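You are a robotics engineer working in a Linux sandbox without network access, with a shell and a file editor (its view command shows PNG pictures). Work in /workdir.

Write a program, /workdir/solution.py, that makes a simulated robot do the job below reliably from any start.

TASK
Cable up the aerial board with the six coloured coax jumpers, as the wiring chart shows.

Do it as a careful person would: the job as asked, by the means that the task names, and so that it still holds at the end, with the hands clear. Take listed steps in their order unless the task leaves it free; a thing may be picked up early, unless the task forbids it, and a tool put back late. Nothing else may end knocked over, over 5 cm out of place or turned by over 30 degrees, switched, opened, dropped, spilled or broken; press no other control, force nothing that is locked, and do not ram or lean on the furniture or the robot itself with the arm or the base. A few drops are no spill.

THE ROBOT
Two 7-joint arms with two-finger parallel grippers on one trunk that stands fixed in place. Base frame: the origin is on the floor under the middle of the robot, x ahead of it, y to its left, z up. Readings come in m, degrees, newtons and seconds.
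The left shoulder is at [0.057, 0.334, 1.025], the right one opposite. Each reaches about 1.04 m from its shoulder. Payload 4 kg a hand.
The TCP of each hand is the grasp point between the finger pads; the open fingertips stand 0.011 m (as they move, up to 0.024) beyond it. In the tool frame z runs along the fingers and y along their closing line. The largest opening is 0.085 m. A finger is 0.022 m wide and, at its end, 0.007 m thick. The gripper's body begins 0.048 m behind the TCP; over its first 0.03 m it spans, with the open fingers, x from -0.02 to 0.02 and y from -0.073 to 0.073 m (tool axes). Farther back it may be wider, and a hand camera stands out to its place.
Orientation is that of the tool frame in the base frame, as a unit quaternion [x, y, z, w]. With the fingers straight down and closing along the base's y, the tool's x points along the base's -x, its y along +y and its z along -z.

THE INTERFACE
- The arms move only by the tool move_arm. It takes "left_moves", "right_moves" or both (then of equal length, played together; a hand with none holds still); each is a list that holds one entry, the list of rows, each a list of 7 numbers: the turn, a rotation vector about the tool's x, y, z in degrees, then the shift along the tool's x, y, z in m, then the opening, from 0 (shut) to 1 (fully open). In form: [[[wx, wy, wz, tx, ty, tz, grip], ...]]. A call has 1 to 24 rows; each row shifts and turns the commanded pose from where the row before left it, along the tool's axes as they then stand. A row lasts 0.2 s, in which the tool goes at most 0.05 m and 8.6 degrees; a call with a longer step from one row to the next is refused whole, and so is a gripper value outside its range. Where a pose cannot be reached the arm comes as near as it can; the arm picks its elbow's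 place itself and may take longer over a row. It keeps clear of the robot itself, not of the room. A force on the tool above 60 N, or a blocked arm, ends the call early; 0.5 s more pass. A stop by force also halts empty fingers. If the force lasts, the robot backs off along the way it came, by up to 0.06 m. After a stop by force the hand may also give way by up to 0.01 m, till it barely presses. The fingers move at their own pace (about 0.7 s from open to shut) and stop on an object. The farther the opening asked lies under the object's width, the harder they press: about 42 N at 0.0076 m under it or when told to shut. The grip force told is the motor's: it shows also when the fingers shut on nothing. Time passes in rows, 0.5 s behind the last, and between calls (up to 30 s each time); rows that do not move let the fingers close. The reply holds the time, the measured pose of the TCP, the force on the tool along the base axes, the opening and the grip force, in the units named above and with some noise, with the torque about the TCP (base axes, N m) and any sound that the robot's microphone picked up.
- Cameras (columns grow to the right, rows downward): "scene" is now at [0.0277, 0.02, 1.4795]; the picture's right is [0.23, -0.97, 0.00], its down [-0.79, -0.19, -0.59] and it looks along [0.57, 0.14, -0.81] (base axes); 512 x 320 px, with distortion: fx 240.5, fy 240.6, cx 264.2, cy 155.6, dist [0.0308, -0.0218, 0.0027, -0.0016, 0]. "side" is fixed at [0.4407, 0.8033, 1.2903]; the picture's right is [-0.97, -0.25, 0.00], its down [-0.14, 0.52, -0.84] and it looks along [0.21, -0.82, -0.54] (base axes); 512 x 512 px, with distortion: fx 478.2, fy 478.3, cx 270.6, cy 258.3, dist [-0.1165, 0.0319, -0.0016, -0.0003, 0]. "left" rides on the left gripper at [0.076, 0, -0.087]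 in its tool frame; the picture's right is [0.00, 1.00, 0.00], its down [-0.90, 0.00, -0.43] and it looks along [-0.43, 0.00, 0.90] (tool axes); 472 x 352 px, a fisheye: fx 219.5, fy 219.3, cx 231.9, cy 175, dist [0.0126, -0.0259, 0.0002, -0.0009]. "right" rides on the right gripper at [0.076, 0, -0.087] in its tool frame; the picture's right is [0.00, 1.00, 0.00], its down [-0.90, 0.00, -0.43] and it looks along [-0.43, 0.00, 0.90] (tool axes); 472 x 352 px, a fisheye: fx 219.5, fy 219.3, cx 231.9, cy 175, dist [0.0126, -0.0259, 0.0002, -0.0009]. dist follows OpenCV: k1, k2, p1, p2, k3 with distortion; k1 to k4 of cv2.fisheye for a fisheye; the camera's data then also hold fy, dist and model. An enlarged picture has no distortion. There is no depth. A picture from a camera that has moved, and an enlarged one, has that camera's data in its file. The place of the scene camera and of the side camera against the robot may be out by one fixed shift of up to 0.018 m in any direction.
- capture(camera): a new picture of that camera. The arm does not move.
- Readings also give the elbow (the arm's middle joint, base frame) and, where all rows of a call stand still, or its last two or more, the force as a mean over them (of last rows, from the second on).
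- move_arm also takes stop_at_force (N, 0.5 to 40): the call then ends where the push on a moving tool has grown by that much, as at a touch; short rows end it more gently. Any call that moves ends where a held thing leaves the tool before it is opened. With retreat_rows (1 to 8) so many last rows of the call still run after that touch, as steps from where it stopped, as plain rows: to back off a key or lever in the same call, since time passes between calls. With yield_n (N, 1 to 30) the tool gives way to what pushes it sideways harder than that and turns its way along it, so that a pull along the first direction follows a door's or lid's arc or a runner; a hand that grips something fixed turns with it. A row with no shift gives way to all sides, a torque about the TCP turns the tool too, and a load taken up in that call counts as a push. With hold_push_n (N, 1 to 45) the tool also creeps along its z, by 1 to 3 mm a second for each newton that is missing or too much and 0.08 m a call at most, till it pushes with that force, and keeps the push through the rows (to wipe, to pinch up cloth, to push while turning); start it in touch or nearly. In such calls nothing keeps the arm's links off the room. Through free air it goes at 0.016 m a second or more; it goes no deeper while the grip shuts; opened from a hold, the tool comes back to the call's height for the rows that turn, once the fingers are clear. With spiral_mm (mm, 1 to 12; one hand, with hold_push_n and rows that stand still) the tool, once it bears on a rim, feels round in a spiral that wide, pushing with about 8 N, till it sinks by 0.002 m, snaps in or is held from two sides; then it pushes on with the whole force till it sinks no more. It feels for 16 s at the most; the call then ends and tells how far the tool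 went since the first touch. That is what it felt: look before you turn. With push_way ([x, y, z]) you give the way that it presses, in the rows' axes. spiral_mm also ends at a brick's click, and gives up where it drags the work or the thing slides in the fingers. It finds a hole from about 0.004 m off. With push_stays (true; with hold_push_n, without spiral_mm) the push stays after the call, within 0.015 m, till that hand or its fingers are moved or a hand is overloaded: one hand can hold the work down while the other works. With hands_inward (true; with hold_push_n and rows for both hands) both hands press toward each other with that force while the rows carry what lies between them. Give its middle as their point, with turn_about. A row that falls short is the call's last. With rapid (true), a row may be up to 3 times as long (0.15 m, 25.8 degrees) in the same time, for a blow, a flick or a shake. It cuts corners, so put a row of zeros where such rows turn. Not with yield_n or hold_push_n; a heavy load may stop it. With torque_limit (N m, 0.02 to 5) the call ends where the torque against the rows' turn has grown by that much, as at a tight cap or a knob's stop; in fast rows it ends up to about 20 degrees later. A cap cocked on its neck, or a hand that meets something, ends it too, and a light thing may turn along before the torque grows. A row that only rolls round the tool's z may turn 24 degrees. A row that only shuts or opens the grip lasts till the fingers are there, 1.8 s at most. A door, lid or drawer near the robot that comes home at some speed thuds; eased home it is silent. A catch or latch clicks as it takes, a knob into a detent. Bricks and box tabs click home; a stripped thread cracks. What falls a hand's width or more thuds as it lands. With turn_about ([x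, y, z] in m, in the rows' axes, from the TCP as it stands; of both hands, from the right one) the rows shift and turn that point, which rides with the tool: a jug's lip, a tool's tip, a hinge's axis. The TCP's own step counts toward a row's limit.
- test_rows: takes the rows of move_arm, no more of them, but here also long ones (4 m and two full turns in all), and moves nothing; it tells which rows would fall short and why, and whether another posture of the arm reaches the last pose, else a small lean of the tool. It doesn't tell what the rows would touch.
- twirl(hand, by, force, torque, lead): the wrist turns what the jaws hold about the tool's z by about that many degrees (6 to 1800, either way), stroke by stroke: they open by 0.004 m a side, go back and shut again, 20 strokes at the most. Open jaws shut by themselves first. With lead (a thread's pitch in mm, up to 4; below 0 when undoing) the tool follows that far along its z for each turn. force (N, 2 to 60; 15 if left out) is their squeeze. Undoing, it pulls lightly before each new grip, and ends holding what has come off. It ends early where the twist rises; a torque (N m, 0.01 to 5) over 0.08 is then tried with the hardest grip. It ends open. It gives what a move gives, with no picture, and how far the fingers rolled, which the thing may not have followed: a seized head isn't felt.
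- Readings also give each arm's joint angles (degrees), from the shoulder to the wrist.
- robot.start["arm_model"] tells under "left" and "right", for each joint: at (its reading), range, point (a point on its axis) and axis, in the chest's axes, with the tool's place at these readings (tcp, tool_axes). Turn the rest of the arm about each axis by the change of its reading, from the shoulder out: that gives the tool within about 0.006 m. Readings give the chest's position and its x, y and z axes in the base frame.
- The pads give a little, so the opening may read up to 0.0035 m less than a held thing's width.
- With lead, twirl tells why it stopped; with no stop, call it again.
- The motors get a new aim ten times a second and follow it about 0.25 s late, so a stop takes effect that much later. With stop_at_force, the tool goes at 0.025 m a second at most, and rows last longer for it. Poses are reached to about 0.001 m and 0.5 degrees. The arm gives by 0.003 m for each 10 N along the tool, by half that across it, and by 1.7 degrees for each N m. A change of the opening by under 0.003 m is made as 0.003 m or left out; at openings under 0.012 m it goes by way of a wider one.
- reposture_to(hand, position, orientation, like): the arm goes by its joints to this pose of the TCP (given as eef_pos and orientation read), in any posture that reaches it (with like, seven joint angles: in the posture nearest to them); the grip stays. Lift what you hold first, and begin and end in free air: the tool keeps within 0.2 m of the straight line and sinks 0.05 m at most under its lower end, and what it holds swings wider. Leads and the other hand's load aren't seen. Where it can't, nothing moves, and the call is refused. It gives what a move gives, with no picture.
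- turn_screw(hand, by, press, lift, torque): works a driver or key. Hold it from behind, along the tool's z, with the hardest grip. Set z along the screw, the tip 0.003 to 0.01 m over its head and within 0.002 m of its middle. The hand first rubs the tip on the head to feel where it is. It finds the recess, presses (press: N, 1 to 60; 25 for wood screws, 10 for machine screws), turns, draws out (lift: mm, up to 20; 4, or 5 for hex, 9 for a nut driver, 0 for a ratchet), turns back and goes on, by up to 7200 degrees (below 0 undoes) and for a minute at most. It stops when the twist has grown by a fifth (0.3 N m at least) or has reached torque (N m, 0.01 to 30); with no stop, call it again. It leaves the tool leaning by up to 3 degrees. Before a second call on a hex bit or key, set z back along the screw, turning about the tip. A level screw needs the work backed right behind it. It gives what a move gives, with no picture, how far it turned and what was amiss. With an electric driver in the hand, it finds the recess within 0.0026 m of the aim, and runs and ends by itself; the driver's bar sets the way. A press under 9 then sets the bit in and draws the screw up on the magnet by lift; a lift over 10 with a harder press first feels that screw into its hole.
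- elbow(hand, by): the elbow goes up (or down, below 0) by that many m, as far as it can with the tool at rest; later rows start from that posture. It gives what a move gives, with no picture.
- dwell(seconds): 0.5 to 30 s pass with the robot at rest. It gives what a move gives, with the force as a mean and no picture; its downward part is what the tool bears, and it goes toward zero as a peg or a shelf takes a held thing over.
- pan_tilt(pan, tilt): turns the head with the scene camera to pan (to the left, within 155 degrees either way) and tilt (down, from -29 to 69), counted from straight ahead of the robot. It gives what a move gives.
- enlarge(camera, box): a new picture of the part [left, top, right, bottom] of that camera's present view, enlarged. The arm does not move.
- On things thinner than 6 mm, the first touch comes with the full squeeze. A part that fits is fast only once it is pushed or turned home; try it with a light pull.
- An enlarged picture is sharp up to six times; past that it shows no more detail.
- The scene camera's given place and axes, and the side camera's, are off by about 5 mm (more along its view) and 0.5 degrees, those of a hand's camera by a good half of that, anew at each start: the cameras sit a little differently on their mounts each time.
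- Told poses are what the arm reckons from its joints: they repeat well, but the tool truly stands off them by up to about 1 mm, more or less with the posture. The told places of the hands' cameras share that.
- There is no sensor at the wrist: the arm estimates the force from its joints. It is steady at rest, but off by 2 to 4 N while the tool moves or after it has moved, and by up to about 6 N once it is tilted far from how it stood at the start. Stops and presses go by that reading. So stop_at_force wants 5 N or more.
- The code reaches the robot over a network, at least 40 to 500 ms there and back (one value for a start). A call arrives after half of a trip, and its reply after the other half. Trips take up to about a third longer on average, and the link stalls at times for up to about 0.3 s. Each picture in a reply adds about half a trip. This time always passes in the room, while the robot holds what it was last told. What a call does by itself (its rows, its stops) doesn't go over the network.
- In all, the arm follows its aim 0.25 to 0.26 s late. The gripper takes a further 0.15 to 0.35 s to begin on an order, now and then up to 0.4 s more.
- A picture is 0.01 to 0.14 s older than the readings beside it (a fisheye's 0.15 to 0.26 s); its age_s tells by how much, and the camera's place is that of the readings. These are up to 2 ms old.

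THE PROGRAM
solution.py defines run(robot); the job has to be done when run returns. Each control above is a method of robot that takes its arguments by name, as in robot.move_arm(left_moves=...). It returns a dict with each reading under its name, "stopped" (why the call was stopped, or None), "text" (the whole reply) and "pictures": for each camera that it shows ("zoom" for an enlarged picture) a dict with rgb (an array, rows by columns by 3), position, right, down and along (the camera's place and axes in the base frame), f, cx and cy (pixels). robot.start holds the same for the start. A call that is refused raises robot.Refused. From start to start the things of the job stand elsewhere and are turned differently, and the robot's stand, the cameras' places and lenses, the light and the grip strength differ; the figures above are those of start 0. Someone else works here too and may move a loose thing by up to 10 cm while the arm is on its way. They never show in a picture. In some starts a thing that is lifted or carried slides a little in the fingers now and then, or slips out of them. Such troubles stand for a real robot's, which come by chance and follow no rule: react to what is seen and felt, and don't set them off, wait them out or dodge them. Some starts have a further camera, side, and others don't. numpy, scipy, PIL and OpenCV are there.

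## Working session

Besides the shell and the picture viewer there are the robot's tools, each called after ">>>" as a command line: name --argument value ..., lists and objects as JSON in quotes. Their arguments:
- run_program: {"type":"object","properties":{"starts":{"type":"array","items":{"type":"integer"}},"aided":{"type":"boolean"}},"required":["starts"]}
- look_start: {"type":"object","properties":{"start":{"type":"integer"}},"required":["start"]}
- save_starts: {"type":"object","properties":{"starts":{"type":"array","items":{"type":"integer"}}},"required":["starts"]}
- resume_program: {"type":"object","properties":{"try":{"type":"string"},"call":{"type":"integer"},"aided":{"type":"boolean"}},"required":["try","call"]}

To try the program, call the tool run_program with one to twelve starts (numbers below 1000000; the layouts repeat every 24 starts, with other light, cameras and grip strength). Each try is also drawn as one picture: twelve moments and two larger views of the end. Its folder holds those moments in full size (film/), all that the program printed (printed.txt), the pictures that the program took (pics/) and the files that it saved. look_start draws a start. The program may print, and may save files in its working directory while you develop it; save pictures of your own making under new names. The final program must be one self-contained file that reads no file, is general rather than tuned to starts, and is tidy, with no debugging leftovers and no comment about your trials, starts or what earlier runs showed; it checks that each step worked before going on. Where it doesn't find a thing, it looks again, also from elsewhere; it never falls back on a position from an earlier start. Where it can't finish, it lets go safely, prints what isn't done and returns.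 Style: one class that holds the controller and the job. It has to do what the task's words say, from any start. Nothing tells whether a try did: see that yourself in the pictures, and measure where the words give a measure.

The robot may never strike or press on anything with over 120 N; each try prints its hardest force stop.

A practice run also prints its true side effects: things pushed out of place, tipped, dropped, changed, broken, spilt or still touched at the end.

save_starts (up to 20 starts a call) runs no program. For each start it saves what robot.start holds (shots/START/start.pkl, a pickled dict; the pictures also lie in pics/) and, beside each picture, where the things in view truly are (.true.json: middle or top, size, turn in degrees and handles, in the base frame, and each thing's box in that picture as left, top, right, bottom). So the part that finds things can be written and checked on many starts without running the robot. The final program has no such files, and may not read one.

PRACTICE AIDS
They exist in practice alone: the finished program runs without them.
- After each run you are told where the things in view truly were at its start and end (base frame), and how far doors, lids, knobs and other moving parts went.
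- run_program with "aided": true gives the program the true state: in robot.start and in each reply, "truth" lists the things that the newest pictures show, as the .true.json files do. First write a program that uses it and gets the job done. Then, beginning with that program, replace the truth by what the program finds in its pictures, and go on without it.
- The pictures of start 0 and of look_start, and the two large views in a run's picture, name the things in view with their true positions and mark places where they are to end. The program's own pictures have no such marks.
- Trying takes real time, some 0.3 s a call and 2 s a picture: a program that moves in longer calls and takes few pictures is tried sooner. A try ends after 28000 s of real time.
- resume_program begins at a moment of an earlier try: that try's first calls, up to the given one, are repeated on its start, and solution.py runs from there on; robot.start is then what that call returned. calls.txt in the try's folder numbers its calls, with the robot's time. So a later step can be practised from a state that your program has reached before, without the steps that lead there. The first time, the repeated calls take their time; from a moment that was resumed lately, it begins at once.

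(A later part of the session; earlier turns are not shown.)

```bash
cd /workdir && cat src/c_vision.py
```

```text
# ---------------------------------------------------------------- pictures

def remounted(view, error):
    """The view with its camera shifted and turned by a mount error, given in the camera's axes."""
    return Record(**{**vars(view), "position": view.position + error[:3] @ view.axes,
                     "axes": Rotation.from_rotvec(error[3:]).as_matrix().T @ view.axes})


def project(view, points):
    q = (points - view.position) @ view.axes.T
    return view.f * q[..., :2] / np.maximum(q[..., 2:], 1e-3) + view.centre


def in_picture(view, pixels, margin=0):
    return ((pixels >= margin) & (pixels <= np.array(view.rgb.shape[1::-1]) - 1 - margin)).all(-1)


def pixel_size(view, point):
    return float((point - view.position) @ view.axes[2]) / view.f


def sample(image, pixels):
    return cv2.remap(image, pixels.astype(np.float32), None, cv2.INTER_LINEAR, borderMode=cv2.BORDER_REPLICATE)


def smooth(image, sigma):
    return cv2.GaussianBlur(image, (0, 0), max(sigma, 0.3))


def plane_grid(middle, first, second, half, step):
    """Points of a plane, in rows along `first` and columns along `second`."""
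    a, b = (np.arange(-round(h / step), round(h / step) + 1) * step for h in np.broadcast_to(half, 2))
    return middle + a[:, None, None] * first + b[None, :, None] * second


def shifted(image, rows, columns):
    """The image read at an offset, zero beyond its edge."""
    shift = np.float32([[1, 0, -round(columns)], [0, 1, -round(rows)]])
    return cv2.warpAffine(image, shift, image.shape[1::-1], flags=cv2.INTER_NEAREST)


# ---------------------------------------------------------------- sockets

def mouth_response(view, middle, half, step):
    """How much each point of a level grid looks like the dark mouth of a socket."""
    grid = plane_grid(middle, level(0), level(90), half, step)
    pixels = project(view, grid)
    width = max(0.6 * MM, 1.2 * step)
    n = int((4.8 * MM + 3 * width) / step)
    r = np.hypot(*np.mgrid[-n:n + 1, -n:n + 1]) * step - 4.8 * MM
    ring = r * np.exp(-0.5 * (r / width) ** 2)
    ring /= np.where(ring > 0, ring[ring > 0].sum(), -ring[ring < 0].sum())
    gray = smooth(view.rgb.mean(2, dtype=np.float32), 0.4 * step / pixel_size(view, middle))
    response = cv2.filter2D(np.log(sample(gray, pixels) + 20), -1, ring)
    return grid, response * in_picture(view, pixels, 6 * MM / pixel_size(view, middle)).astype(np.float32)


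def match_board(views, guess, half, headings):
    """The board pose near a guess whose socket pattern fits the views best, and how well."""
    step = 1 * MM
    maps = [mouth_response(v, guess[:3], np.add(half, 0.18), step) for v in views]
    response = np.clip(np.max([m for _, m in maps], 0), 0, 0.6)
    response = smooth(cv2.dilate(response, np.ones((5, 5))), 1.5)
    grid = maps[0][0]
    near = (np.abs(grid - guess[:3])[..., :2] <= half).all(-1)
    best = (0.0, guess)
    for heading in guess[3] + np.asarray(headings):
        offsets = socket_places(np.array([0, 0, 0, heading]))[:, :2] / step
        fit = sum(shifted(response, *o) for o in offsets) * near
        at = np.unravel_index(fit.argmax(), fit.shape)
        if fit[at] > best[0]:
            best = (float(fit[at]), np.append(grid[at], heading))
    return best[1], best[0]


def spot_mouths(view, places, reach):
    """(index, pixel) of each socket mouth that shows within reach of its expected place."""
    step, found = 0.2 * MM, []
    for index, place in enumerate(places):
        if not in_picture(view, project(view, place)):
            continue
        grid, response = mouth_response(view, place, reach + 7 * MM, step)
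        grid, response = grid[35:-35, 35:-35], response[35:-35, 35:-35]
        at = np.unravel_index(response.argmax(), response.shape)
        if response[at] > 0.2 and 0 < min(at) and max(at) < len(response) - 1:
            found.append((index, project(view, grid[at])))
    return found


# ---------------------------------------------------------------- plugs

def plug_outline(middle, axis, eye, held=False):
    """Edges of plugs (n, 3) as seen from eye: points (n, k, 3) and their normals across the sight line.

    Between the fingers (held) the flanks of the thick part are left out.
    """
    sight = unit(middle - eye)
    side = unit(np.cross(axis, sight))
    front = np.cross(axis, side)
    away = (axis * sight).sum(-1, keepdims=True)
    open_ = np.maximum(np.sqrt(1 - np.minimum(away ** 2, 1)), 0.3)
    onward = np.cross(sight, side)
    axis, side, front, onward = (v[:, None] for v in (axis, side, front, onward))
    points, normals = [], []

    def flanks(s, radius):
        for sign in (1, -1):
            point = (s + 0 * away)[..., None] * axis + sign * (radius + 0 * s + 0 * away)[..., None] * side
            points.append(point)
            normals.append(sign * side + 0 * point)

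    def arc(s, radius, degrees, end=0, rounding=0.0):
        """The near half of a ring or, at an end face (+1 tip, -1 tail), the half that is outline."""
        phi = np.radians(degrees)[None, :, None]
        half = np.where(end * away < 0, -1, 1)[..., None]
        normal = unit((end or 1) * np.cos(phi) * onward + np.abs(away)[..., None] * np.sin(phi) * side)
        ring = half * np.cos(phi) * front + np.sin(phi) * side
        points.append((s - end * rounding) * axis + (radius - rounding) * ring + rounding * normal)
        normals.append(normal)

    def clear_of_body(start, stop, radius, count):
        hidden = np.sqrt(BODY_R ** 2 - radius ** 2) * np.abs(away) / open_ + 0.8
        first = np.minimum(hidden / abs(stop - start), 0.8)
        return start + (stop - start) * (first + (1 - first) * np.linspace(0, 1, count))

    flanks(clear_of_body(COLLAR_END, PIN_END - 1.2, PIN_R, 5), PIN_R)
    s = clear_of_body(BODY_START, SLEEVE_START + 0.8, SLEEVE_R, 5)
    flanks(s, np.interp(s, [SLEEVE_START, BODY_START], [SLEEVE_END_R, SLEEVE_R]))
    if not held:
        flanks(np.linspace(BODY_START + 1.5, COLLAR_END - 1.2, 12), BODY_R)
    arc(PIN_END, PIN_R, np.linspace(-55, 55, 7), 1, 1.0)
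    arc(COLLAR_END, BODY_R, np.array([-66, -54, 54, 66]), 1, 0.5)
    arc(BODY_END, BODY_R, np.linspace(-60, 60, 9))
    arc(BODY_START, BODY_R, np.array([-68, -58, -48, 48, 58, 68]), -1, 1.0)
    return middle[:, None] + np.concatenate(points, 1) * MM, np.concatenate(normals, 1)


def plug_skin(middle, axis, eye):
    """Points (n, k, 3) on the near side of the coloured part of plugs, and of the metal part."""
    side = unit(np.cross(axis, middle - eye))
    front = np.cross(axis, side)

    def spots(rings):
        s, r, phi = np.array([(s, r, p) for s, r, degrees in rings for p in np.radians(degrees)]).T[..., None]
        return middle[:, None] + MM * (s * axis[:, None] + r * (np.cos(phi) * front[:, None]
                                                                + np.sin(phi) * side[:, None]))
    body = [(s, BODY_R, (-60, -20, 20, 60)) for s in (-9.5, -7, -4.5, -2, 0.5, 3)]
    return spots(body), spots([(10, BODY_R, (-25, 0, 25)), (19, PIN_R, (-25, 0, 25))])


def colour_maps(rgb, colour):
    """Per pixel, from 0 to 1: how like the jumper's colour it is, and how like bare metal."""
    r, g, b = np.log(rgb.astype(np.float32) + 12).transpose(2, 0, 1)
    bright = np.maximum(np.maximum(r, g), b)
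    grey = np.clip((0.5 - (bright - np.minimum(np.minimum(r, g), b))) / 0.25, 0, 1)
    like = {
        "red": (r - np.maximum(g, b) - 0.35) / 0.3,
        "green": np.minimum(g - r - 0.15, g - b - 0.05) / 0.2,
        "blue": np.minimum(b - r - 0.3, b - g - 0.1) / 0.2,
        "yellow": np.minimum(g - b - 0.4, np.minimum(0.6 - (r - g), r - g + 0.2)) / 0.25,
        "black": np.minimum(grey, (4.7 - bright) / 0.4),
        "white": np.minimum(grey, (bright - 4.3) / 0.4),
    }[colour]
    return np.clip(like, 0, 1), grey


def contrast(step):
    """Saturates the size of a step in log colour."""
    return step / (step + 0.2)


def plug_fit(edges, rough, coloured, metal):
    """One figure from a plug's samples: flanks and cross edges both show, the body is plain and coloured."""
    flanks, arcs, rough, coloured, metal = (
        sum(x) / len(x) for x in (edges[:-ARC_POINTS], edges[-ARC_POINTS:], rough, coloured, metal))
    return (np.sqrt(np.maximum(flanks * arcs, 0)) - 0.6 * rough + 0.1 * metal) * (0.3 + 0.7 * coloured)


def plug_scorer(view, colour, near, blur, held=False):
    """A function that rates plug poses (n, 3), (n, 3) against a view, blurred by so many metres."""
    blur = max(blur, 0.6 * pixel_size(view, near))
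    soft = smooth(view.rgb.astype(np.float32), 0.8 * blur / pixel_size(view, near))
    logs = np.log(soft + 25)
    coloured, metal = colour_maps(soft, colour)

    def step(pixels, by):
        return np.linalg.norm(sample(logs, pixels + by) - sample(logs, pixels - by), axis=-1)

    def score(middle, axis):
        points, normals = plug_outline(middle, axis, view.position, held)
        pixels = project(view, points)
        out = project(view, points + blur * normals) - pixels
        edges = contrast(np.maximum(step(pixels, out) - step(pixels, out[..., ::-1] * [1, -1]), 0))
        body, tip = (project(view, p) for p in plug_skin(middle, axis, view.position))
        rough = contrast(step((body[:, 4:] + body[:, :-4]) / 2, (body[:, 4:] - body[:, :-4]) / 2))
        return plug_fit(edges.T, rough.T, sample(coloured, body).T, sample(metal, tip).T)
    return score


def plug_candidates(view, colour, middle, first, second, half, axes, count):
    """The likeliest plug poses with their middles on a plane and their axes out of a list."""
    step, rim = 1 * MM, 36
    grid = plane_grid(middle, first, second, np.add(half, rim * step), step)
    pixels = project(view, grid)
    soft = sample(smooth(view.rgb.astype(np.float32), 0.7 * step / pixel_size(view, middle)), pixels)
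    coloured, metal = colour_maps(soft, colour)
    slopes = [cv2.Sobel(np.log(soft + 25), -1, dx, dy, scale=0.25) for dx, dy in ((0, 1), (1, 0))]
    steps = np.array([np.linalg.norm(np.cos(t) * slopes[0] + np.sin(t) * slopes[1], axis=-1)
                      for t in np.arange(8) * np.pi / 8], np.float32) * in_picture(view, pixels)
    edges = contrast(np.maximum(steps - np.roll(steps, 4, 0), 0))
    wide = [(cv2.dilate(e, np.ones((3, 3))) + e) / 2 for e in edges]
    to_plane = np.linalg.inv(np.column_stack([first, second, unit(middle - view.position)]))[:2] / step
    rows, columns = (n - 2 * rim for n in grid.shape[:2])

    def read(image, point):
        i, j = np.clip(np.round(to_plane @ (point - middle)) + rim, 0, 2 * rim).astype(int)
        return image[i:i + rows, j:j + columns]

    middles = np.tile(middle, (len(axes), 1))
    scores = []
    for points, normals, body, tip in zip(*plug_outline(middles, axes, view.position),
                                          *plug_skin(middles, axes, view.position)):
        along = np.cross(normals, middle - view.position) @ to_plane.T
        kinds = np.round(np.arctan2(-along[:, 0], along[:, 1]) * 8 / np.pi).astype(int) % 8
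        scores.append(plug_fit([read(wide[k], p) for k, p in zip(kinds, points)],
                               [read(edges[(kinds[0] + 4) % 8], p) for p in body],
                               [read(coloured, p) for p in body], [read(metal, p) for p in tip]))
    scores, found = np.array(scores), []
    for _ in range(count):
        k, i, j = np.unravel_index(scores.argmax(), scores.shape)
        found.append(Record(middle=grid[i + rim, j + rim], axis=axes[k], score=float(scores[k, i, j])))
        scores[axes @ axes[k] > 0.5, max(i - 6, 0):i + 7, max(j - 6, 0):j + 7] = -1
    return found


def fit_plug(views, colour, plug, shifts, turns, held=False, blurs=(0.8, 0.4, 0.2)):
    """Refines a plug's pose against views by the cross-entropy method.

    shifts (m) and turns (rad) are the vectors along which the pose is uncertain, one spread long.
    """
    shifts, turns = np.reshape(shifts, (-1, 3)), np.reshape(turns, (-1, 3))
    size = len(shifts) + len(turns)
    noise = np.random.default_rng(0).standard_normal((4, 240, size))

    def pose(x):
        return plug.middle + x[:, :len(shifts)] @ shifts, unit(plug.axis + np.cross(x[:, len(shifts):] @ turns, plug.axis))

    mean, spread = np.zeros(size), np.eye(size)
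    for blur in blurs:
        scorers = [plug_scorer(v, colour, plug.middle, blur * MM, held) for v in views]
        for draws in noise:
            x = mean + draws @ np.linalg.cholesky(spread).T
            scores = sum(s(*pose(x)) for s in scorers) / len(views)
            best = x[np.argsort(0.002 * (x ** 2).sum(1) - scores)[:30]]
            spread = 0.75 * (best - mean).T @ (best - mean) / len(best) + 0.25 * spread + 1e-9 * np.eye(size)
            mean = best.mean(0)
    middle, axis = pose(mean[None])
    scores = [float(plug_scorer(v, colour, plug.middle, 0.5 * MM, held)(middle, axis)[0]) for v in views]
    return Record(middle=middle[0], axis=axis[0], score=float(np.mean(scores)), scores=scores)


def distinct(plugs):
    """Plugs, the clearest first, without those that repeat a clearer one."""
    kept = []
    for plug in sorted(plugs, key=lambda p: -p.score):
        if all(np.linalg.norm(plug.middle - other.middle) > 0.012 for other in kept):
            kept.append(plug)
    return kept
```

```bash
cd /workdir && cat src/d_arm.py; cat dev/wrap.py dev/build.sh dev/lib.py
```

```text
# ---------------------------------------------------------------- arms

def shoulder(hand):
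    return np.array([0.06, 0.335 * SIDE[hand], 1.025])


def stretch(hand, position, axes):
    """The distance from shoulder to wrist for tool poses."""
    return np.linalg.norm(position - HAND * axes[..., 2] - shoulder(hand), axis=-1)


def posture(hand, position, axes):
    """The most comfortable joint angles for a tool pose (None if there are none), and their discomfort."""
    span = position - HAND * axes[:, 2] - shoulder(hand)
    reach = np.linalg.norm(span)
    if not 0.28 < reach < 0.731:
        return None, np.inf
    out = span / reach
    along = (UPPER_ARM ** 2 - FOREARM ** 2 + reach ** 2) / (2 * reach)
    sideways = unit(np.cross(UP, out))
    swivel = np.radians(np.arange(-21.0, 61, 4))
    bend = np.cos(swivel)[:, None] * np.cross(out, sideways) + SIDE[hand] * np.sin(swivel)[:, None] * sideways
    elbow = along * out + np.sqrt(UPPER_ARM ** 2 - along ** 2) * bend
    hinge = unit(np.cross(elbow, span - elbow))
    upper, fore = (np.stack([np.cross(hinge, z), hinge, z], -1) for z in (unit(elbow), unit(span - elbow)))
    first = Rotation.from_matrix(upper).as_euler("ZYZ", degrees=True)
    first = np.where(np.abs(first[:, :1]) > 100, first * [1, -1, 1] + [180, 0, 180], first)
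    last = Rotation.from_matrix(fore.transpose(0, 2, 1) @ (axes * [-1, -1, 1])).as_euler("ZYZ", degrees=True)
    joints = np.column_stack([first, np.full(len(swivel), angle(elbow[0], span - elbow[0])), last])
    joints = (joints * np.array([-SIDE[hand], 1, SIDE[hand], 1, SIDE[hand], 1, SIDE[hand]]) + 180) % 360 - 180
    room = ([175, 126, 175, 145, 175, 117, 175] - np.abs(joints)).min(1)
    cost = (((swivel - 0.15) / 0.7) ** 2 + (np.maximum(35 - joints[:, 5], 0) / 20) ** 2
            + (np.maximum(35 - room, 0) / 20) ** 2 + (joints[:, 6] / 250) ** 2 + np.where(room < 8, np.inf, 0))
    best = cost.argmin()
    return (joints[best], float(cost[best])) if np.isfinite(cost[best]) else (None, np.inf)


def gripper_points(gap):
    """Points on the outside of the gripper, its camera and the wrist, in the tool frame."""
    h = gap / 2 / MM
    rings = [(11, h, 24), (11, h + 7, 24), (11, h + 9, 12), (13, h + 17, 3), (14, h + 26, -13), (19, h + 42, -28),
             (20, 70, -50), (30, 70, -78), (38, 38, -110), (40, 40, -160), (42, 42, -220)]
    points = [(i * x, j * y, z) for x, y, z in rings for i in (-1, 0, 1) for j in (-1, 1)]
    points += [(i * x, 0, z) for x, _, z in rings[6:] for i in (-1, 1)]
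    points += itertools.product((55, 80, 105), (-28, 0, 28), (-70, -115))
    return np.array(points) * MM


def box(middle, heading, half):
    return Record(middle=np.asarray(middle, float), axes=turn(UP, heading), half=np.asarray(half, float))


def clearance(points, boxes):
    """The least distance from sets of points (..., k, 3) to boxes; below zero inside one."""
    least = np.full(points.shape[:-2], np.inf)
    for b in boxes:
        d = np.abs((points - b.middle) @ b.axes) - b.half
        least = np.minimum(least, (np.linalg.norm(np.maximum(d, 0), axis=-1) + np.minimum(d.max(-1), 0)).min(-1))
    return least


def aloft(hand, position, axes, height):
    """The pose straight above another one, leaning outward as far as the arm's reach asks."""
    position = np.append(position[:2], max(height, position[2]))
    hinge = np.cross(position - shoulder(hand), UP)
    for lean in range(0, 70, 3):
        leaned = turn(hinge, lean) @ axes
        if stretch(hand, position, leaned) < 0.70:
            break
    return position, leaned


def pose_for(middle, axes, grip=GRIP_MIDDLE):
    """The tool pose that puts a point of the tool frame at a place."""
    return middle - axes @ grip, axes


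def backed(pose, distance):
    return pose[0] - distance * pose[1][:, 2], pose[1]


def aligned(axes, inner, outer):
    """The least turn of the tool that points a direction of its frame along one of the base frame."""
    return turn(np.cross(axes @ inner, outer), angle(axes @ inner, outer)) @ axes


def lying_grasps(plug, gap):
    """Ways to pinch a lying plug: tool positions, tool axes, and how awkward each is."""
    lean, roll, skew, flip = (a.reshape(-1, 1) for a in np.meshgrid(
        np.radians(np.arange(-45, 46, 7.5)), np.radians(np.arange(-16, 17, 4)), np.radians([-12, -6, 0, 6, 12]),
        [1, -1]))
    along = Rotation.from_rotvec(skew * UP).apply(plug.axis)
    flat = unit(np.cross(UP, along))
    closing = flat * np.cos(roll) + np.cross(along, flat) * np.sin(roll)
    down = np.cross(closing, along)
    z = along * np.sin(lean) + down * np.cos(lean)
    axes = np.stack([flip * np.cross(closing, z), flip * closing, z], -1)
    tips = np.array(list(itertools.product((-0.011, 0.011), (-0.015, 0.015), [PAD_END])))
    start = plug.middle - PAD_END * z + 0.007 * lean * np.cross(closing, z)
    lowest = start[:, 2] + (axes[:, 2] @ tips.T).min(1)
    position = start + down * ((plug.middle[2] - 6.2 * MM - lowest) / down[:, 2])[:, None]
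    awkward = np.abs(np.degrees(roll)) / 5 + np.abs(np.degrees(skew)) / 8 + (np.degrees(lean) / 40) ** 2
    return position, axes, awkward[:, 0]


# ======================================================== dev wrapper
import pickle, os, glob, traceback, time
np.set_printoptions(precision=4,suppress=True,linewidth=200)
class Proxy:
    def __init__(s,r): s._r=r; s.n=0; s.start=r.start; s.Refused=r.Refused; s.truth=r.start.get('truth'); s.clock=r.start.get('clock',0)
    def __getattr__(s,k):
        f=getattr(s._r,k)
        def g(**kw):
            rep=f(**kw); s.n+=1
            if rep.get('truth') is not None: s.truth=rep['truth']
            s.clock=rep.get('clock',s.clock)
            if k in('move_arm','reposture_to','dwell'):
                extra=rep['text'].split('head pan, tilt')[-1].split('\n',1)[1:] 
                head=rep['text'].split('clock')[0].strip()
                if (extra and extra[0].strip()) or rep['stopped']: log('  !',k,rep['stopped'],'|',head[:200],'|',extra)
                if k=='reposture_to': vlog('   reposture',kw['hand'],np.round(kw['position'],3),np.round(kw['like']),np.round(rep[kw['hand']+'_joint angles']))
                if k=='move_arm':
                    for h in SIDE:
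                        if h+'_moves' in kw: vlog('   move',h,len(kw[h+'_moves'][0]),rep[h+'_eef_pos'],np.round(rep[h+'_joint angles']),rep[h+'_force'],rep[h+'_finger_gap'])
            return rep
        return g
P=None; C=None; LOG=open('log.txt','w'); NV=[0]
def vlog(*a): print('%d %.0f'%(P.n,P.clock),*a,file=LOG,flush=True)
def log(*a): vlog(*a)
def say(*a): vlog(*a); print(*a)
def dump(name,obj): pickle.dump(obj,open(name,'wb'))
def true_plugs(): return [(np.array(t['centre']),t.get('tilt')) for t in (P.truth or []) if t['name']==f'{C.colour} coax plug']
def versus(m):
    T=true_plugs()
    if not T: return ''
    c,t=min(T,key=lambda x:np.linalg.norm(x[0]-m)); return 'err %s tilt %s'%(np.round((m-c)*1000,1),t)
def overlay(view,plug,tag,held=False):
    im=view.rgb[:,:,::-1].copy()
    if plug is not None:
        Q,N=plug_outline(plug.middle[None],plug.axis[None],view.position,held)
        for u in project(view,Q[0]): cv2.circle(im,(int(u[0]*16),int(u[1]*16)),16,(255,0,255),-1,cv2.LINE_AA,4)
    cv2.imwrite('o_%04d_%s_%s.jpg'%(P.n,C.colour,tag),im)
def wrap(name,before=None,after=None):
    f=getattr(Cabler,name)
    def g(self,*a,**k):
        if before: before(self,*a,**k)
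        r=f(self,*a,**k)
        if after: after(self,r,*a,**k)
        return r
    setattr(Cabler,name,g)
def keep_view(s,r,camera,point,width):
    s_last[0]=r; dump('v_%04d.pkl'%P.n,dict(view=vars(r),camera=camera,point=point,colour=s.colour,truth=true_plugs(),pose={h:s.pose(h) for h in SIDE},held={h:s.held[h] and vars(s.held[h]) for h in SIDE}))
s_last=[None]
def state(s):
    dump('s_%04d.pkl'%P.n,({k:v for k,v in vars(s).items() if k!='robot'},P.n)); log('== step',s.colour,{h:v and v.firm for h,v in s.held.items()},len(s.seated))
wrap('look',after=keep_view)
wrap('next_step',before=state)
for nm in ('pick_up','take_hanging','hand_over','carry_to_board','plug_in','unplug','lay_down','recover'):
    if hasattr(Cabler,nm): wrap(nm,before=lambda s,*a,nm=nm,**k: log(nm,*a))
wrap('adjust',after=lambda s,r,*a: log('board',s.board,{k:np.round(v*1000,1) for k,v in s.mount_error.items()}))
wrap('survey',after=lambda s,r: log('fixtures',[(b.middle,round(heading_of(b.axes[:,0])),b.half) for b in s.fixtures[3:]]))
def a_lying(s,r,view,*a):
    for p in r: log('  lying',p.middle,round(heading_of(p.axis)),round(p.score,2),versus(p.middle))
    if view.rgb.shape[0]>400: overlay(view,r[0] if r else None,'lying')
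wrap('lying_plugs',after=a_lying)
wrap('plan_grasp',after=lambda s,g,*a,**k: log('  grasp',g.hand,round(g.cost,1),g.pose[0],'z',g.pose[1][:,2],'y',g.pose[1][:,1],'x',g.pose[1][:,0],'D %.3f'%stretch(g.hand,*g.pose)))
def a_hang(s,p,view,*a):
    overlay(view,p,'hang'); log('  hanging',*((p.middle,p.axis,round(angle(p.axis,-UP)),round(p.score,2),versus(p.middle)) if p else (None,true_plugs())))
wrap('hanging_plug',after=a_hang)
_fit=fit_plug; LASTFIT=[None]
def fit_plug(*a,**k):
    LASTFIT[0]=_fit(*a,**k); return LASTFIT[0]
def a_grip(s,r,hand):
    p=s.held_plug(hand); h=s.held[hand]; overlay(s_last[0],p,'held',True)
    log('  held',hand,np.round(h.middle*1000,1),'ang %.1f'%(np.degrees(np.arctan2(h.axis[0],h.axis[2]))),h.firm,'score %.2f'%LASTFIT[0].score,'tilt %.0f'%angle(p.axis,-UP),versus(p.middle))
wrap('check_grip',after=a_grip)
wrap('press',after=lambda s,r,hand,mouth,by: log('  press',by,'left %.1f'%(r*1000),s.now[hand+'_force'],'mouth',np.round((mouth-min(socket_places(s.board),key=lambda p:np.linalg.norm(p-mouth)))*1000,1),'off',np.round((s.held_plug(hand).middle-mouth)[:2]*1000,1)))
def run(robot):
    global P,C
    P=Proxy(robot)
    if 'arm_model' in robot.start and robot.start['clock']==0: C=Cabler(P)
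    else:
        d,n=pickle.load(open(RESUME,'rb')); C=Cabler.__new__(Cabler); vars(C).update(d); C.robot=P; P.n=n
        if 'clock' in robot.start: C.now=robot.start
    try: HOOK(C) if HOOK else C.run()
    except Exception: say(traceback.format_exc()[-900:])
    say('end: calls',P.n,'clock',P.clock,'seated',len(C.seated))
#!/bin/bash
# usage: build.sh [final | resume-state-file]
cd /workdir
cat src/[a-e]_*.py > solution.py
if [ "$1" != final ]; then
  cat dev/wrap.py >> solution.py
  echo "RESUME='/workdir/$1'; HOOK=None" >> solution.py
  [ -n "$2" ] && cat "$2" >> solution.py
fi
python -m py_compile solution.py && wc -l solution.py
import sys,json,pickle,glob,time
exec(''.join(open(f).read() for f in sorted(glob.glob('/workdir/src/[a-d]_*.py'))))
np.set_printoptions(precision=3,suppress=True,linewidth=200)
def toview(d):
    return Record(rgb=d['rgb'],position=np.array(d['position'],float),axes=np.array([d['right'],d['down'],d['along']],float),f=d['f'],centre=np.array([d['cx'],d['cy']]))
def loadv(path):
    d=json.load(open(path[:-4]+'.json')); d['rgb']=cv2.imread(path)[:,:,::-1].copy(); return toview(d)
def draw(view,plugs,crop=None,size=256,held=False,text=None):
    k=1; im=view.rgb[:,:,::-1].copy(); o=np.zeros(2)
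    if crop is not None:
        c=project(view,plugs[0].middle); h=crop/pixel_size(view,plugs[0].middle); k=size/(2*h); o=c-h
        im=cv2.warpAffine(im,np.array([[k,0,-k*o[0]],[0,k,-k*o[1]]]),(size,size),flags=cv2.INTER_CUBIC)
    for p in plugs:
        P,N=plug_outline(p.middle[None],p.axis[None],view.position,held)
        for u in (project(view,P[0])-o)*k: cv2.circle(im,(int(u[0]*16),int(u[1]*16)),12,(255,0,255),-1,cv2.LINE_AA,4)
    if text: cv2.putText(im,text,(3,14),0,0.45,(0,0,255),1)
    return im
def sheet(ims,cols,out='/workdir/v/m.png'):
    ims=list(ims)
    while len(ims)%cols: ims.append(np.zeros_like(ims[0]))
    cv2.imwrite(out,np.vstack([np.hstack(ims[r:r+cols]) for r in range(0,len(ims),cols)]))
def loadp(f):
    d=pickle.load(open(f,'rb')); d['view']=Record(**d['view']); return Record(**d)
```

```bash
cd /workdir && cat src/e_job.py
```

```text
class Cabler:
    """The robot's controller and the job. A step that fails raises RuntimeError."""

    def __init__(self, robot):
        self.robot = robot
        self.now = robot.start
        self.lens = {name: dict(robot.start["pictures"][name], size=robot.start["pictures"][name]["rgb"].shape[1::-1])
                     for name in ("scene", "left", "right")}
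        self.mount = {}
        for hand in SIDE:
            (position, axes), camera = self.pose(hand), self.as_view(self.lens[hand])
            self.mount[hand] = (axes.T @ (camera.position - position), camera.axes @ axes)
        self.mount_error = {name: np.zeros(6) for name in self.lens}
        self.opening = {hand: FULL_GAP for hand in SIDE}
        self.held = {hand: None for hand in SIDE}
        self.board = None
        self.fixtures = []
        self.seated = set()
        self.colour = None

    # ------------------------------------------------------------ moving

    def pose(self, hand):
        return np.array(self.now[hand + "_eef_pos"]), Rotation.from_quat(self.now[hand + "_orientation"]).as_matrix()

    def act(self, control, **arguments):
        """Calls a control that gives readings."""
        try:
            self.now = getattr(self.robot, control)(**arguments)
        except self.robot.Refused as refusal:
            raise RuntimeError(f"{control} was refused: {refusal}") from None
        if self.now["stopped"] and "stop_at_force" not in arguments:
            raise RuntimeError(f"{control} was stopped: {self.now['stopped']}")

    def shift(self, goals, speed=0.16, rest=0, **options):
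        """Shifts the aim of each hand by what lies between its pose and its goal, on an eased straight line."""
        legs = {}
        for hand, (position, axes) in goals.items():
            here, frame = self.pose(hand)
            legs[hand] = (frame.T @ (position - here), Rotation.from_matrix(frame.T @ axes).as_rotvec())
        count = int(1 + max(max(np.linalg.norm(way) / (0.2 * speed), np.degrees(np.linalg.norm(spin)) / 5.5)
                            for way, spin in legs.values()))
        t = np.linspace(0, 1, count + 1)
        done = 3 * t ** 2 - 2 * t ** 3
        rows = {}
        for hand, (way, spin) in legs.items():
            part = np.diff(done)[:, None]
            steps = np.hstack([np.degrees(spin) * part, Rotation.from_rotvec(-spin * done[:-1, None]).apply(way) * part])
            rows[hand + "_moves"] = [[*row, self.opening[hand] / FULL_GAP] for row in steps.tolist() + [[0] * 6] * rest]
        for first in range(0, count + rest, 24):
            self.act("move_arm", **{name: [r[first:first + 24]] for name, r in rows.items()}, **options)
            if self.now["stopped"]:
                break

    def miss(self, goals):
        """How far the hands stand from their goals; a turn counts with a lever of 5 cm."""
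        return max(np.linalg.norm(self.pose(hand)[0] - position)
                   + 0.05 * Rotation.from_matrix(self.pose(hand)[1].T @ axes).magnitude()
                   for hand, (position, axes) in goals.items())

    def move(self, goals, within=0.004, speed=0.16, rest=0):
        """Moves hands through free air to {hand: (position, axes)}."""
        for _ in range(3):
            self.shift(goals, speed, rest)
            if self.miss(goals) < within:
                return
        if self.miss(goals) > max(2 * within, 0.006):
            raise RuntimeError("a hand fell short of its goal")

    def travel(self, hand, pose):
        """Takes a hand by its joints to a pose high above the table, in a comfortable posture."""
        joints, _ = posture(hand, *pose)
        if joints is None:
            raise RuntimeError(f"the {hand} arm has no posture for its goal")
        self.act("reposture_to", hand=hand, position=pose[0].tolist(), like=joints.tolist(),
                 orientation=Rotation.from_matrix(pose[1]).as_quat().tolist())

    def grip(self, hand, opening):
        """Opens or shuts the fingers and gives the gap that they reach."""
        self.opening[hand] = opening
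        self.act("move_arm", **{hand + "_moves": [[[0] * 6 + [opening / FULL_GAP]] * 3]})
        return self.now[hand + "_finger_gap"]

    def park(self, hand, roll=None):
        """Takes a hand up and out to its side, clear of the board and of the scene camera's view."""
        position, axes = self.pose(hand)
        if position[2] < ALOFT_Z - 0.02:
            self.move({hand: aloft(hand, position, axes, ALOFT_Z)}, 0.01)
        place = np.array([0.47, 0.42 * SIDE[hand], 1.12])
        if np.linalg.norm(position - place) > 0.02:
            choices = [turn(UP, -SIDE[hand] * heading) @ leaning(-90 * SIDE[hand], 0) for heading in (0, 90, 180)]
            roll = self.now[hand + "_joint angles"][6] if roll is None else roll
            axes = min(choices, key=lambda a: abs(posture(hand, place, a)[0][6] - roll))
            self.travel(hand, (place, axes))

    # ------------------------------------------------------------ looking

    @staticmethod
    def as_view(picture):
        return Record(rgb=picture["rgb"], position=np.array(picture["position"]), f=picture["f"],
                      axes=np.array([picture[k] for k in ("right", "down", "along")]),
                      centre=np.array([picture["cx"], picture["cy"]]))

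    def raw_look(self, camera, point, width):
        """An enlarged picture of so many metres round a point, with the camera's place as it is told."""
        lens = self.lens[camera]
        if camera == "scene":
            eye, frame = self.as_view(lens).position, self.as_view(lens).axes
        else:
            position, axes = self.pose(camera)
            eye, frame = position + axes @ self.mount[camera][0], self.mount[camera][1] @ axes.T
        ray = frame @ (point - eye)
        off = np.arctan2(np.hypot(*ray[:2]), ray[2])
        pixel = lens["f"] * unit(ray[:2]) * (np.tan(off) if camera == "scene" else off) + [lens["cx"], lens["cy"]]
        size = np.array(lens["size"])
        half = lens["f"] * width / 2 / (ray[2] if camera == "scene" else np.linalg.norm(ray))
        half = np.minimum(half * (size / size[0] if camera == "scene" else 1), size / 2)
        pixel = np.clip(pixel, half, size - half)
        reply = self.robot.enlarge(camera=camera, box=[int(round(v)) for v in (*(pixel - half), *(pixel + half))])
        return self.as_view(reply["pictures"]["zoom"])

    def look(self, camera, point, width):
        return remounted(self.raw_look(camera, point, width), self.mount_error[camera])

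    def table_tiles(self):
        """The middles of six scene pictures that cover the table within the arms' reach."""
        y = 0.03 if self.board is None else self.board[1] + 0.02
        return [np.array([x, y + dy, TABLE_Z]) for x in (0.57, 0.82) for dy in (0.31, 0.0, -0.31)]

    # ------------------------------------------------------------ the board

    def survey(self):
        """Finds the board and the tray, and sets the three cameras right by the board's sockets."""
        self.act("pan_tilt", pan=0, tilt=47)
        self.lens["scene"].update(self.robot.capture(camera="scene")["pictures"]["scene"])
        shots = [("scene", self.raw_look("scene", tile, 0.42)) for tile in self.table_tiles()]
        guess = np.array([0.65, 0.03, TABLE_Z + SOCKET_HEIGHT, 0])
        board, fit = match_board([view for _, view in shots], guess, (0.17, 0.22), np.arange(-30, 30.5))
        if fit < 3.5:
            raise RuntimeError("the aerial board was not found")
        middle = socket_places(board).mean(0)
        for hand, side in SIDE.items():
            for axes in (leaning(0, 30), leaning(-60 * side, 30) @ HALF_TURN,
                         leaning(-90 * side, 12), leaning(-75 * side, 38)):
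                eye = middle - 0.27 * axes @ self.mount[hand][1][2]
                position = eye - axes @ self.mount[hand][0]
                if posture(hand, position, axes)[0] is not None:
                    self.travel(hand, (position, axes))
                    self.act("dwell", seconds=0.5)
                    shots.append((hand, self.raw_look(hand, middle, 0.33)))
            self.park(hand)
        guesses = [board if camera == "scene" else match_board([view], board, (0.04, 0.04), [-2, -1, 0, 1, 2])[0]
                   for camera, view in shots]
        self.board = board
        for reach in (0.005, 0.002):
            self.adjust(shots, guesses, reach)
            guesses = [self.board] * len(shots)
        self.fixtures = self.board_boxes() + self.tray_boxes(
            [remounted(view, self.mount_error["scene"]) for camera, view in shots if camera == "scene"])

    def adjust(self, shots, guesses, reach):
        """Fits the board's pose and the cameras' mount errors to the socket mouths in all shots."""
        seen = []
        for (camera, view), guess in zip(shots, guesses):
            mouths = spot_mouths(remounted(view, self.mount_error[camera]), socket_places(guess), reach)
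            if mouths:
                seen.append((camera, view, [m[0] for m in mouths], np.array([m[1] for m in mouths])))
        cameras = list(self.mount_error)

        def misfits(x):
            places, errors = socket_places(x[:4]), dict(zip(cameras, x[4:].reshape(-1, 6)))
            return [(project(remounted(view, errors[camera]), places[index]) - pixels)
                    * pixel_size(view, places.mean(0)) / MM for camera, view, index, pixels in seen]

        def residuals(x):
            return np.concatenate([m.ravel() for m in misfits(x)] + [30 * x[4:]])

        start = np.concatenate([self.board, *self.mount_error.values()])
        x = least_squares(residuals, start, loss="soft_l1", f_scale=0.4, x_scale=[MM] * 3 + [0.3] + [MM] * 18).x
        for camera in cameras:
            good = [(np.hypot(*m.T) < 1.2).sum() for m, s in zip(misfits(x), seen) if s[0] == camera]
            if sum(good) < (8 if camera == "scene" else 16):
                raise RuntimeError(f"the {camera} camera saw too few sockets")
        self.board, self.mount_error = x[:4], dict(zip(cameras, x[4:].reshape(-1, 6)))

    def socket(self, name):
        return socket_places(self.board)[list(SOCKETS).index(name)]

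    def table_z(self):
        return self.board[2] - SOCKET_HEIGHT

    def board_boxes(self):
        """The base plate and the two rows of modules."""
        spans = [((-67, 137), (-188, 161), -30), ((-53, 14), (-172, 157), -8), ((60, 135), (-181, 154), -8)]
        return [box(self.board[:3] + turn(UP, self.board[3]) @ [np.mean(x), np.mean(y), top - 50] * MM, self.board[3],
                    np.array([np.ptp(x) / 2, np.ptp(y) / 2, 50]) * MM) for x, y, top in spans]

    def tray_boxes(self, views):
        """The blue tray: the ground on which both its foot and its rim lie within its outline."""
        step, rim, inside = 2 * MM, 0.047, []
        for height in (0, rim):
            grid = plane_grid(np.array([0.75, 0.1, self.table_z() + height]), level(0), level(90), (0.35, 0.6), step)
            blue = np.any([(sample(colour_maps(v.rgb, "blue")[0], project(v, grid)) > 0.3)
                           & in_picture(v, project(v, grid)) for v in views], 0).astype(np.uint8)
            blobs, _ = cv2.findContours(cv2.dilate(blue, np.ones((2, 2))), cv2.RETR_EXTERNAL, cv2.CHAIN_APPROX_SIMPLE)
            if not blobs:
                return []
            inside.append(cv2.fillConvexPoly(0 * blue, cv2.convexHull(max(blobs, key=cv2.contourArea)), 1))
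        ground = grid[(inside[0] & inside[1]) > 0]
        if len(ground) * step ** 2 < 0.012:
            return []
        middle, size, heading = cv2.minAreaRect(ground[:, :2].astype(np.float32))
        return [box([*middle, self.table_z()], heading, [size[0] / 2, size[1] / 2, rim])]

    def cable_boxes(self):
        """The room that the jumpers on the board take up."""
        ends = [(self.socket(back), self.socket(front)) for back, front, _ in WIRING.values() if back in self.seated]
        return [box((a + b) / 2, heading_of(a - b), [np.linalg.norm(a - b) / 2 + 0.01, 0.012, 0.12]) for a, b in ends]

    # ------------------------------------------------------------ picking a jumper up

    def lying_plugs(self, view, middle, half, count):
        """Plugs of the present colour that lie on the table round a point, the clearest first."""
        middle = np.append(middle[:2], self.table_z() + BODY_R * MM)
        guesses = plug_candidates(view, self.colour, middle, level(0), level(90), half,
                                  level(np.arange(0.0, 360, 10)), count)
        plugs = [fit_plug([view], self.colour, guess, 2 * MM * level(np.array([0, 90])), 0.1 * UP, blurs=(0.8, 0.4))
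                 for guess in guesses if guess.score > LEAST_FIT[self.colour]]
        return distinct([p for p in plugs if p.score > LEAST_FIT[self.colour]])

    def search_table(self):
        """Both plugs of the present jumper, as the scene camera finds them."""
        plugs = []
        for tile in self.table_tiles():
            plugs += self.lying_plugs(self.look("scene", tile, 0.42), tile, (0.17, 0.2), 5)
        plugs = [p for p in distinct(plugs) if clearance(p.middle[None], self.fixtures) > 0]
        if not plugs:
            raise RuntimeError(f"the {self.colour} jumper was not found")
        return plugs[:2]

    def plan_grasp(self, plugs, others, hands, like=None):
        """The best way for one of the hands to take one of the lying plugs."""
        gap, best = 0.028, None
        for plug in plugs:
            positions, axes, awkward = lying_grasps(plug, gap)
            points = positions[:, None] + gripper_points(gap) @ axes.transpose(0, 2, 1)
            loose = [box(p.middle, heading_of(p.axis), [0.022, 0.007, 0.007]) for p in others
                     if np.linalg.norm(p.middle - plug.middle) > 0.012]
            way = points[:, None] - np.array([0, 0.025, 0.05])[:, None, None] * axes[:, None, None, :, 2]
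            room = np.minimum(clearance(way, self.fixtures).min(1), points[:, 18:, 2].min(1) - self.table_z())
            soft = clearance(way, loose + self.cable_boxes()).min(1)
            awkward = awkward + (np.maximum(0.010 - room, 0) + np.maximum(0.006 - soft, 0)) / 0.002
            if like is not None:
                awkward = awkward + np.degrees(Rotation.from_matrix(like.T @ axes).magnitude()) / 10
            for hand in hands:
                reach = np.maximum(*(stretch(hand, positions - d * axes[:, :, 2], axes) for d in (0, 0.05)))
                costs = awkward + np.maximum(reach - 0.70, 0) / 0.015 + np.where((room > 0.002) & (reach < 0.729), 0, np.inf)
                for k in np.argsort(costs)[:120]:
                    cost = costs[k] + posture(hand, positions[k], axes[k])[1]
                    if cost < (best.cost if best else np.inf):
                        best = Record(cost=cost, hand=hand, plug=plug, pose=(positions[k], axes[k]), gap=gap)
        if best is None:
            raise RuntimeError(f"no hand can get at the {self.colour} jumper")
        return best

    def pick_up(self):
        """Takes the present jumper off the table by one plug."""
        for hand in SIDE:
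            self.park(hand)
        plugs = self.search_table()
        grasp = self.plan_grasp(plugs, plugs, SIDE)
        hand = grasp.hand
        self.grip(hand, grasp.gap)
        self.travel(hand, aloft(hand, *backed(grasp.pose, 0.05), ALOFT_Z))
        for _ in range(3):
            self.move({hand: backed(grasp.pose, 0.05)}, rest=2)
            expected = grasp.plug
            near = self.lying_plugs(self.look(hand, expected.middle, 0.13), expected.middle, 0.03, 3)
            if not near:
                raise RuntimeError("the plug no longer lies where it was seen")
            plug = min(near, key=lambda p: np.linalg.norm(p.middle - expected.middle))
            grasp = self.plan_grasp([plug], distinct(near + plugs), [hand], grasp.pose[1])
            if self.miss({hand: backed(grasp.pose, 0.05)}) < 0.015:
                break
        self.move({hand: backed(grasp.pose, 0.015)}, 0.002)
        self.shift({hand: grasp.pose}, stop_at_force=12)
        if self.miss({hand: grasp.pose}) > 0.005:
            raise RuntimeError("the fingers met something on their way to the plug")
        self.take(hand, grasp.plug)
        self.move({hand: backed(self.pose(hand), 0.04)}, speed=0.08)
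        self.move({hand: aloft(hand, *self.pose(hand), CARRY_Z)}, 0.01, speed=0.11)

    def take(self, hand, plug):
        """Shuts the fingers on a plug and notes how it lies in them."""
        position, axes = self.pose(hand)
        if abs(self.grip(hand, 0.0) - 2 * BODY_R * MM) > 0.003:
            self.grip(hand, 0.03)
            raise RuntimeError("the fingers did not shut on the plug")
        flat = np.array([1.0, 0.0, 1.0])
        self.held[hand] = Record(middle=flat * (axes.T @ (plug.middle - position)),
                                 axis=unit(flat * (axes.T @ plug.axis)), firm=False)

    # ------------------------------------------------------------ from hand to hand

    def heading(self, hand):
        """Where a hand's fingers lean when it plugs: from the side at the back row, from the front otherwise."""
        return self.board[3] - (80 * SIDE[hand] if hand == WIRING[self.colour][2] else 0)

    def held_plug(self, hand):
        position, axes = self.pose(hand)
        return Record(middle=position + axes @ self.held[hand].middle, axis=axes @ self.held[hand].axis)

    def hanging_pose(self, hand):
        """The pose in which a hand lets its jumper's other plug hang at the station, and where that will be."""
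        held = self.held[hand]
        if held.firm:
            heading, axes = self.heading(hand), leaning(self.heading(hand), 35)
        else:
            heading = -70 * SIDE[hand]
            axes = min((leaning(heading, 45) @ roll for roll in (np.eye(3), HALF_TURN)), key=lambda a: (a @ held.axis)[2])
        drop = 0.205 + 0.05 * (axes @ held.axis)[2]
        return pose_for(STATION + drop * UP - 0.03 * level(heading), axes, held.middle)

    def hanging_plug(self, view, expected, half, depths):
        """The plug of the present colour that hangs round a point, or None."""
        sight = unit(expected - view.position)
        first, second = across(sight)
        axes = unit(np.tan(np.radians(np.arange(-35, 36, 7)))[:, None] * first - UP)
        guesses = [guess for depth in depths for guess in
                   plug_candidates(view, self.colour, expected + depth * sight, first, second, half, axes, 2)]
        guesses.sort(key=lambda guess: -guess.score)
        plugs = [fit_plug([view], self.colour, guess, [MM * first, MM * second, 0.008 * unit(guess.middle - view.position)],
                          [0.06 * sight, 0.15 * first]) for guess in guesses[:4]]
        plug = max(plugs, key=lambda p: p.score)
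        return plug if plug.score > LEAST_FIT[self.colour] else None

    def take_hanging(self, hand):
        """Takes the plug that hangs from the other hand, in the grip for plugging."""
        holder = OTHER[hand]
        pose = self.hanging_pose(holder)
        if self.miss({holder: pose}) > 0.01:
            self.park(hand)
            self.travel(holder, pose)
        upright, ahead = leaning(self.heading(hand), 45), level(self.heading(hand))
        self.grip(hand, 0.06)
        self.travel(hand, pose_for(STATION - 0.15 * ahead + 0.05 * UP, upright))
        for aside, up in ((0, 0.04), (0.05, 0.0), (-0.05, 0.07), (0, -0.02)):
            self.move({hand: pose_for(STATION - 0.11 * ahead + aside * upright[:, 1] + up * UP, upright)}, rest=2)
            plug = self.hanging_plug(self.look(hand, STATION, 0.22), STATION, 0.085, np.arange(-0.07, 0.08, 0.02))
            if plug:
                break
        else:
            raise RuntimeError("the hanging plug was not found")
        goal = None
        for _ in range(8):
            wanted = pose_for(plug.middle, aligned(upright, GRIP_AXIS, plug.axis))
            if goal is None or self.miss({hand: backed(wanted, 0.04)}) > 0.008:
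                self.move({hand: backed(wanted, 0.04)}, rest=2)
                goal = wanted
            before, plug = plug, self.hanging_plug(self.look(hand, plug.middle, 0.1), plug.middle, 0.02, (-0.01, 0, 0.01))
            if plug is None:
                raise RuntimeError("the hanging plug was lost from sight")
            if np.linalg.norm(plug.middle - before.middle) < 0.002:
                break
        self.move({hand: pose_for(plug.middle, aligned(upright, GRIP_AXIS, plug.axis))}, 0.002, speed=0.05)
        self.take(hand, plug)
        self.check_grip(hand)

    def check_grip(self, hand):
        """Measures how the plug lies in a hand, and whether that grip will do for plugging."""
        position, axes = self.pose(hand)
        plug = self.held_plug(hand)
        view = self.look(hand, plug.middle, 0.07)
        plug = fit_plug([view], self.colour, plug, [3 * MM * axes[:, 0], 0.4 * MM * axes[:, 1], 3 * MM * axes[:, 2]],
                        [0.1 * axes[:, 1], 0.01 * np.cross(axes[:, 1], plug.axis)], True, (1.2, 0.6, 0.3, 0.15))
        middle, axis = axes.T @ (plug.middle - position), axes.T @ plug.axis
        corner = np.array([0.011, 0, PAD_END]) - middle
        firm = (plug.score > 0.8 * LEAST_FIT[self.colour] and angle(axis, GRIP_AXIS) < 13
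                and 0.002 < corner @ axis < 0.011 and np.linalg.norm(np.cross(corner, axis)) < 0.007)
        self.held[hand] = Record(middle=middle, axis=axis, firm=bool(firm))

    def hand_over(self, giver):
        """Lowers the giver's plug beside the other hand's and lets go, so that it hangs from that hand."""
        keeper = OTHER[giver]
        top = self.hanging_pose(keeper)
        kept = top[0] + top[1] @ self.held[keeper].middle
        axes = self.pose(giver)[1]
        apart = unit(level(self.heading(keeper)) - unit(axes[:, 2] * [1, 1, 0]))
        self.move({keeper: (top[0] - 0.06 * UP, top[1]),
                   giver: pose_for(kept + 0.12 * apart, axes, self.held[giver].middle)}, speed=0.1)
        self.move({keeper: top, giver: pose_for(kept + 0.09 * apart - 0.09 * UP, axes, self.held[giver].middle)}, speed=0.1)
        self.held[giver] = None
        self.grip(giver, 0.06)
        position, axes = self.pose(giver)
        self.move({giver: (position - 0.1 * unit(axes[:, 2] * [1, 1, 0]) + 0.03 * UP, axes)})

    # ------------------------------------------------------------ plugging

    def over(self, hand, mouth, height):
        """The pose that holds a hand's plug upright, so high above where it is seated."""
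        axes = aligned(leaning(self.heading(hand), 45), self.held[hand].axis, -UP)
        return pose_for(mouth + (SEATED + height) * UP, axes, self.held[hand].middle)

    def carry_to_board(self):
        """Brings both plugs over their sockets, the front one a little higher and nearer to the robot."""
        back, front, back_hand = WIRING[self.colour]
        front_hand = OTHER[back_hand]
        beside = self.socket(back) + 0.11 * unit(self.socket(front) - self.socket(back) - 0.04 * level(self.board[3]))
        apart = beside - self.socket(back)
        middle = (self.held_plug(back_hand).middle + self.held_plug(front_hand).middle) / 2
        lower = min(SIDE, key=lambda hand: self.held_plug(hand).middle[2])
        self.move({hand: self.over(hand, middle + sign * apart / 2, -0.035 if hand == lower else 0.035)
                   for hand, sign in ((back_hand, -1), (front_hand, 1))}, speed=0.1)
        for heights in ((0.2, 0.22), (0.06, 0.1)):
            self.move({back_hand: self.over(back_hand, self.socket(back), heights[0]),
                       front_hand: self.over(front_hand, beside, heights[1])}, speed=0.11, rest=2)

    def plug_in(self, hand, name):
        """Presses the held plug into a socket till it clicks, tries it with a light pull and lets go."""
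        mouth = self.socket(name)
        self.move({hand: self.over(hand, mouth, 0.06)}, speed=0.1, rest=2)
        view = self.look(hand, mouth, 0.07)
        for _, pixel in spot_mouths(view, [mouth], 0.004):
            ray = np.append((pixel - view.centre) / view.f, 1) @ view.axes
            mouth = view.position + ray * (mouth[2] - view.position[2]) / ray[2]
        self.move({hand: self.over(hand, mouth, 0.025)}, speed=0.08, rest=2)
        self.check_grip(hand)
        if not self.held[hand].firm:
            raise RuntimeError("the plug has shifted in the fingers")
        ahead = level(self.heading(hand))
        for forth, aside in ((0, 0), (2, 0), (-2, 0), (0, 1.8), (0, -1.8), (4, 0), (-4, 0)):
            aim = mouth + MM * (forth * ahead + aside * np.cross(UP, ahead))
            self.move({hand: self.over(hand, aim, 0.013)}, 0.0007, speed=0.05)
            if self.press_home(hand, mouth):
                break
        else:
            raise RuntimeError(f"the plug did not click into {name}")
        self.seated.add(name)
        self.held[hand] = None
        self.grip(hand, 0.028)
        self.move({hand: backed(self.pose(hand), 0.09)}, 0.01, speed=0.08)

    def press_home(self, hand, mouth):
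        """Presses in stages, harder only while the plug sinks. True if it clicks and bears a light pull.

        The arm is a spring, so the push grows with how far its aim lies below the hand.
        """
        start, pushed = self.pose(hand)[0][2], 0.0
        for stage, highest in ((0.0125, 0.009), (0.005, 0.0077), (0.011, 0.006), (0.004, 0.005), (0.004, 0.0)):
            height = self.press(hand, mouth, stage)
            pushed += stage
            if self.heard("snap"):
                self.lift(hand, pushed - (start - self.pose(hand)[0][2]) + 0.001)
                if not self.heard("pop"):
                    return True
                pushed = start - self.pose(hand)[0][2]
                break
            if height > highest:
                break
        self.lift(hand, pushed)
        return False

    def heard(self, sound):
        return sound in str(self.now.get("heard"))

    def lift(self, hand, by):
        position, axes = self.pose(hand)
        self.shift({hand: (position + by * UP, axes)}, speed=0.02)

    def press(self, hand, mouth, by):
        """Lowers a hand's aim, and gives how far its plug then stands above where it is seated."""
        self.lift(hand, -by)
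        return self.held_plug(hand).middle[2] - mouth[2] - SEATED

    # ------------------------------------------------------------ the job

    def next_step(self):
        """Does what the present jumper needs next, as it lies, hangs or is held."""
        back, front, back_hand = WIRING[self.colour]
        for hand in SIDE:
            if self.held[hand] and abs(self.now[hand + "_finger_gap"] - 2 * BODY_R * MM) > 0.003:
                self.held[hand] = None
        holders = [hand for hand in SIDE if self.held[hand]]
        loose = [hand for hand in holders if not self.held[hand].firm]
        if back in self.seated:
            self.plug_in(OTHER[back_hand], front)
        elif not holders:
            self.pick_up()
        elif len(holders) == 1:
            self.take_hanging(OTHER[holders[0]])
        elif loose:
            self.hand_over(max(loose, key=lambda hand: self.held_plug(hand).middle[2]))
        else:
            self.carry_to_board()
            self.plug_in(back_hand, back)

    def run(self):
        if self.board is None:
            for hand in SIDE:
                self.park(hand)
            self.survey()
        for self.colour, (back, front, _) in WIRING.items():
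            while front not in self.seated:
                self.next_step()
        for hand in SIDE:
            self.park(hand)


def run(robot):
    Cabler(robot).run()
```

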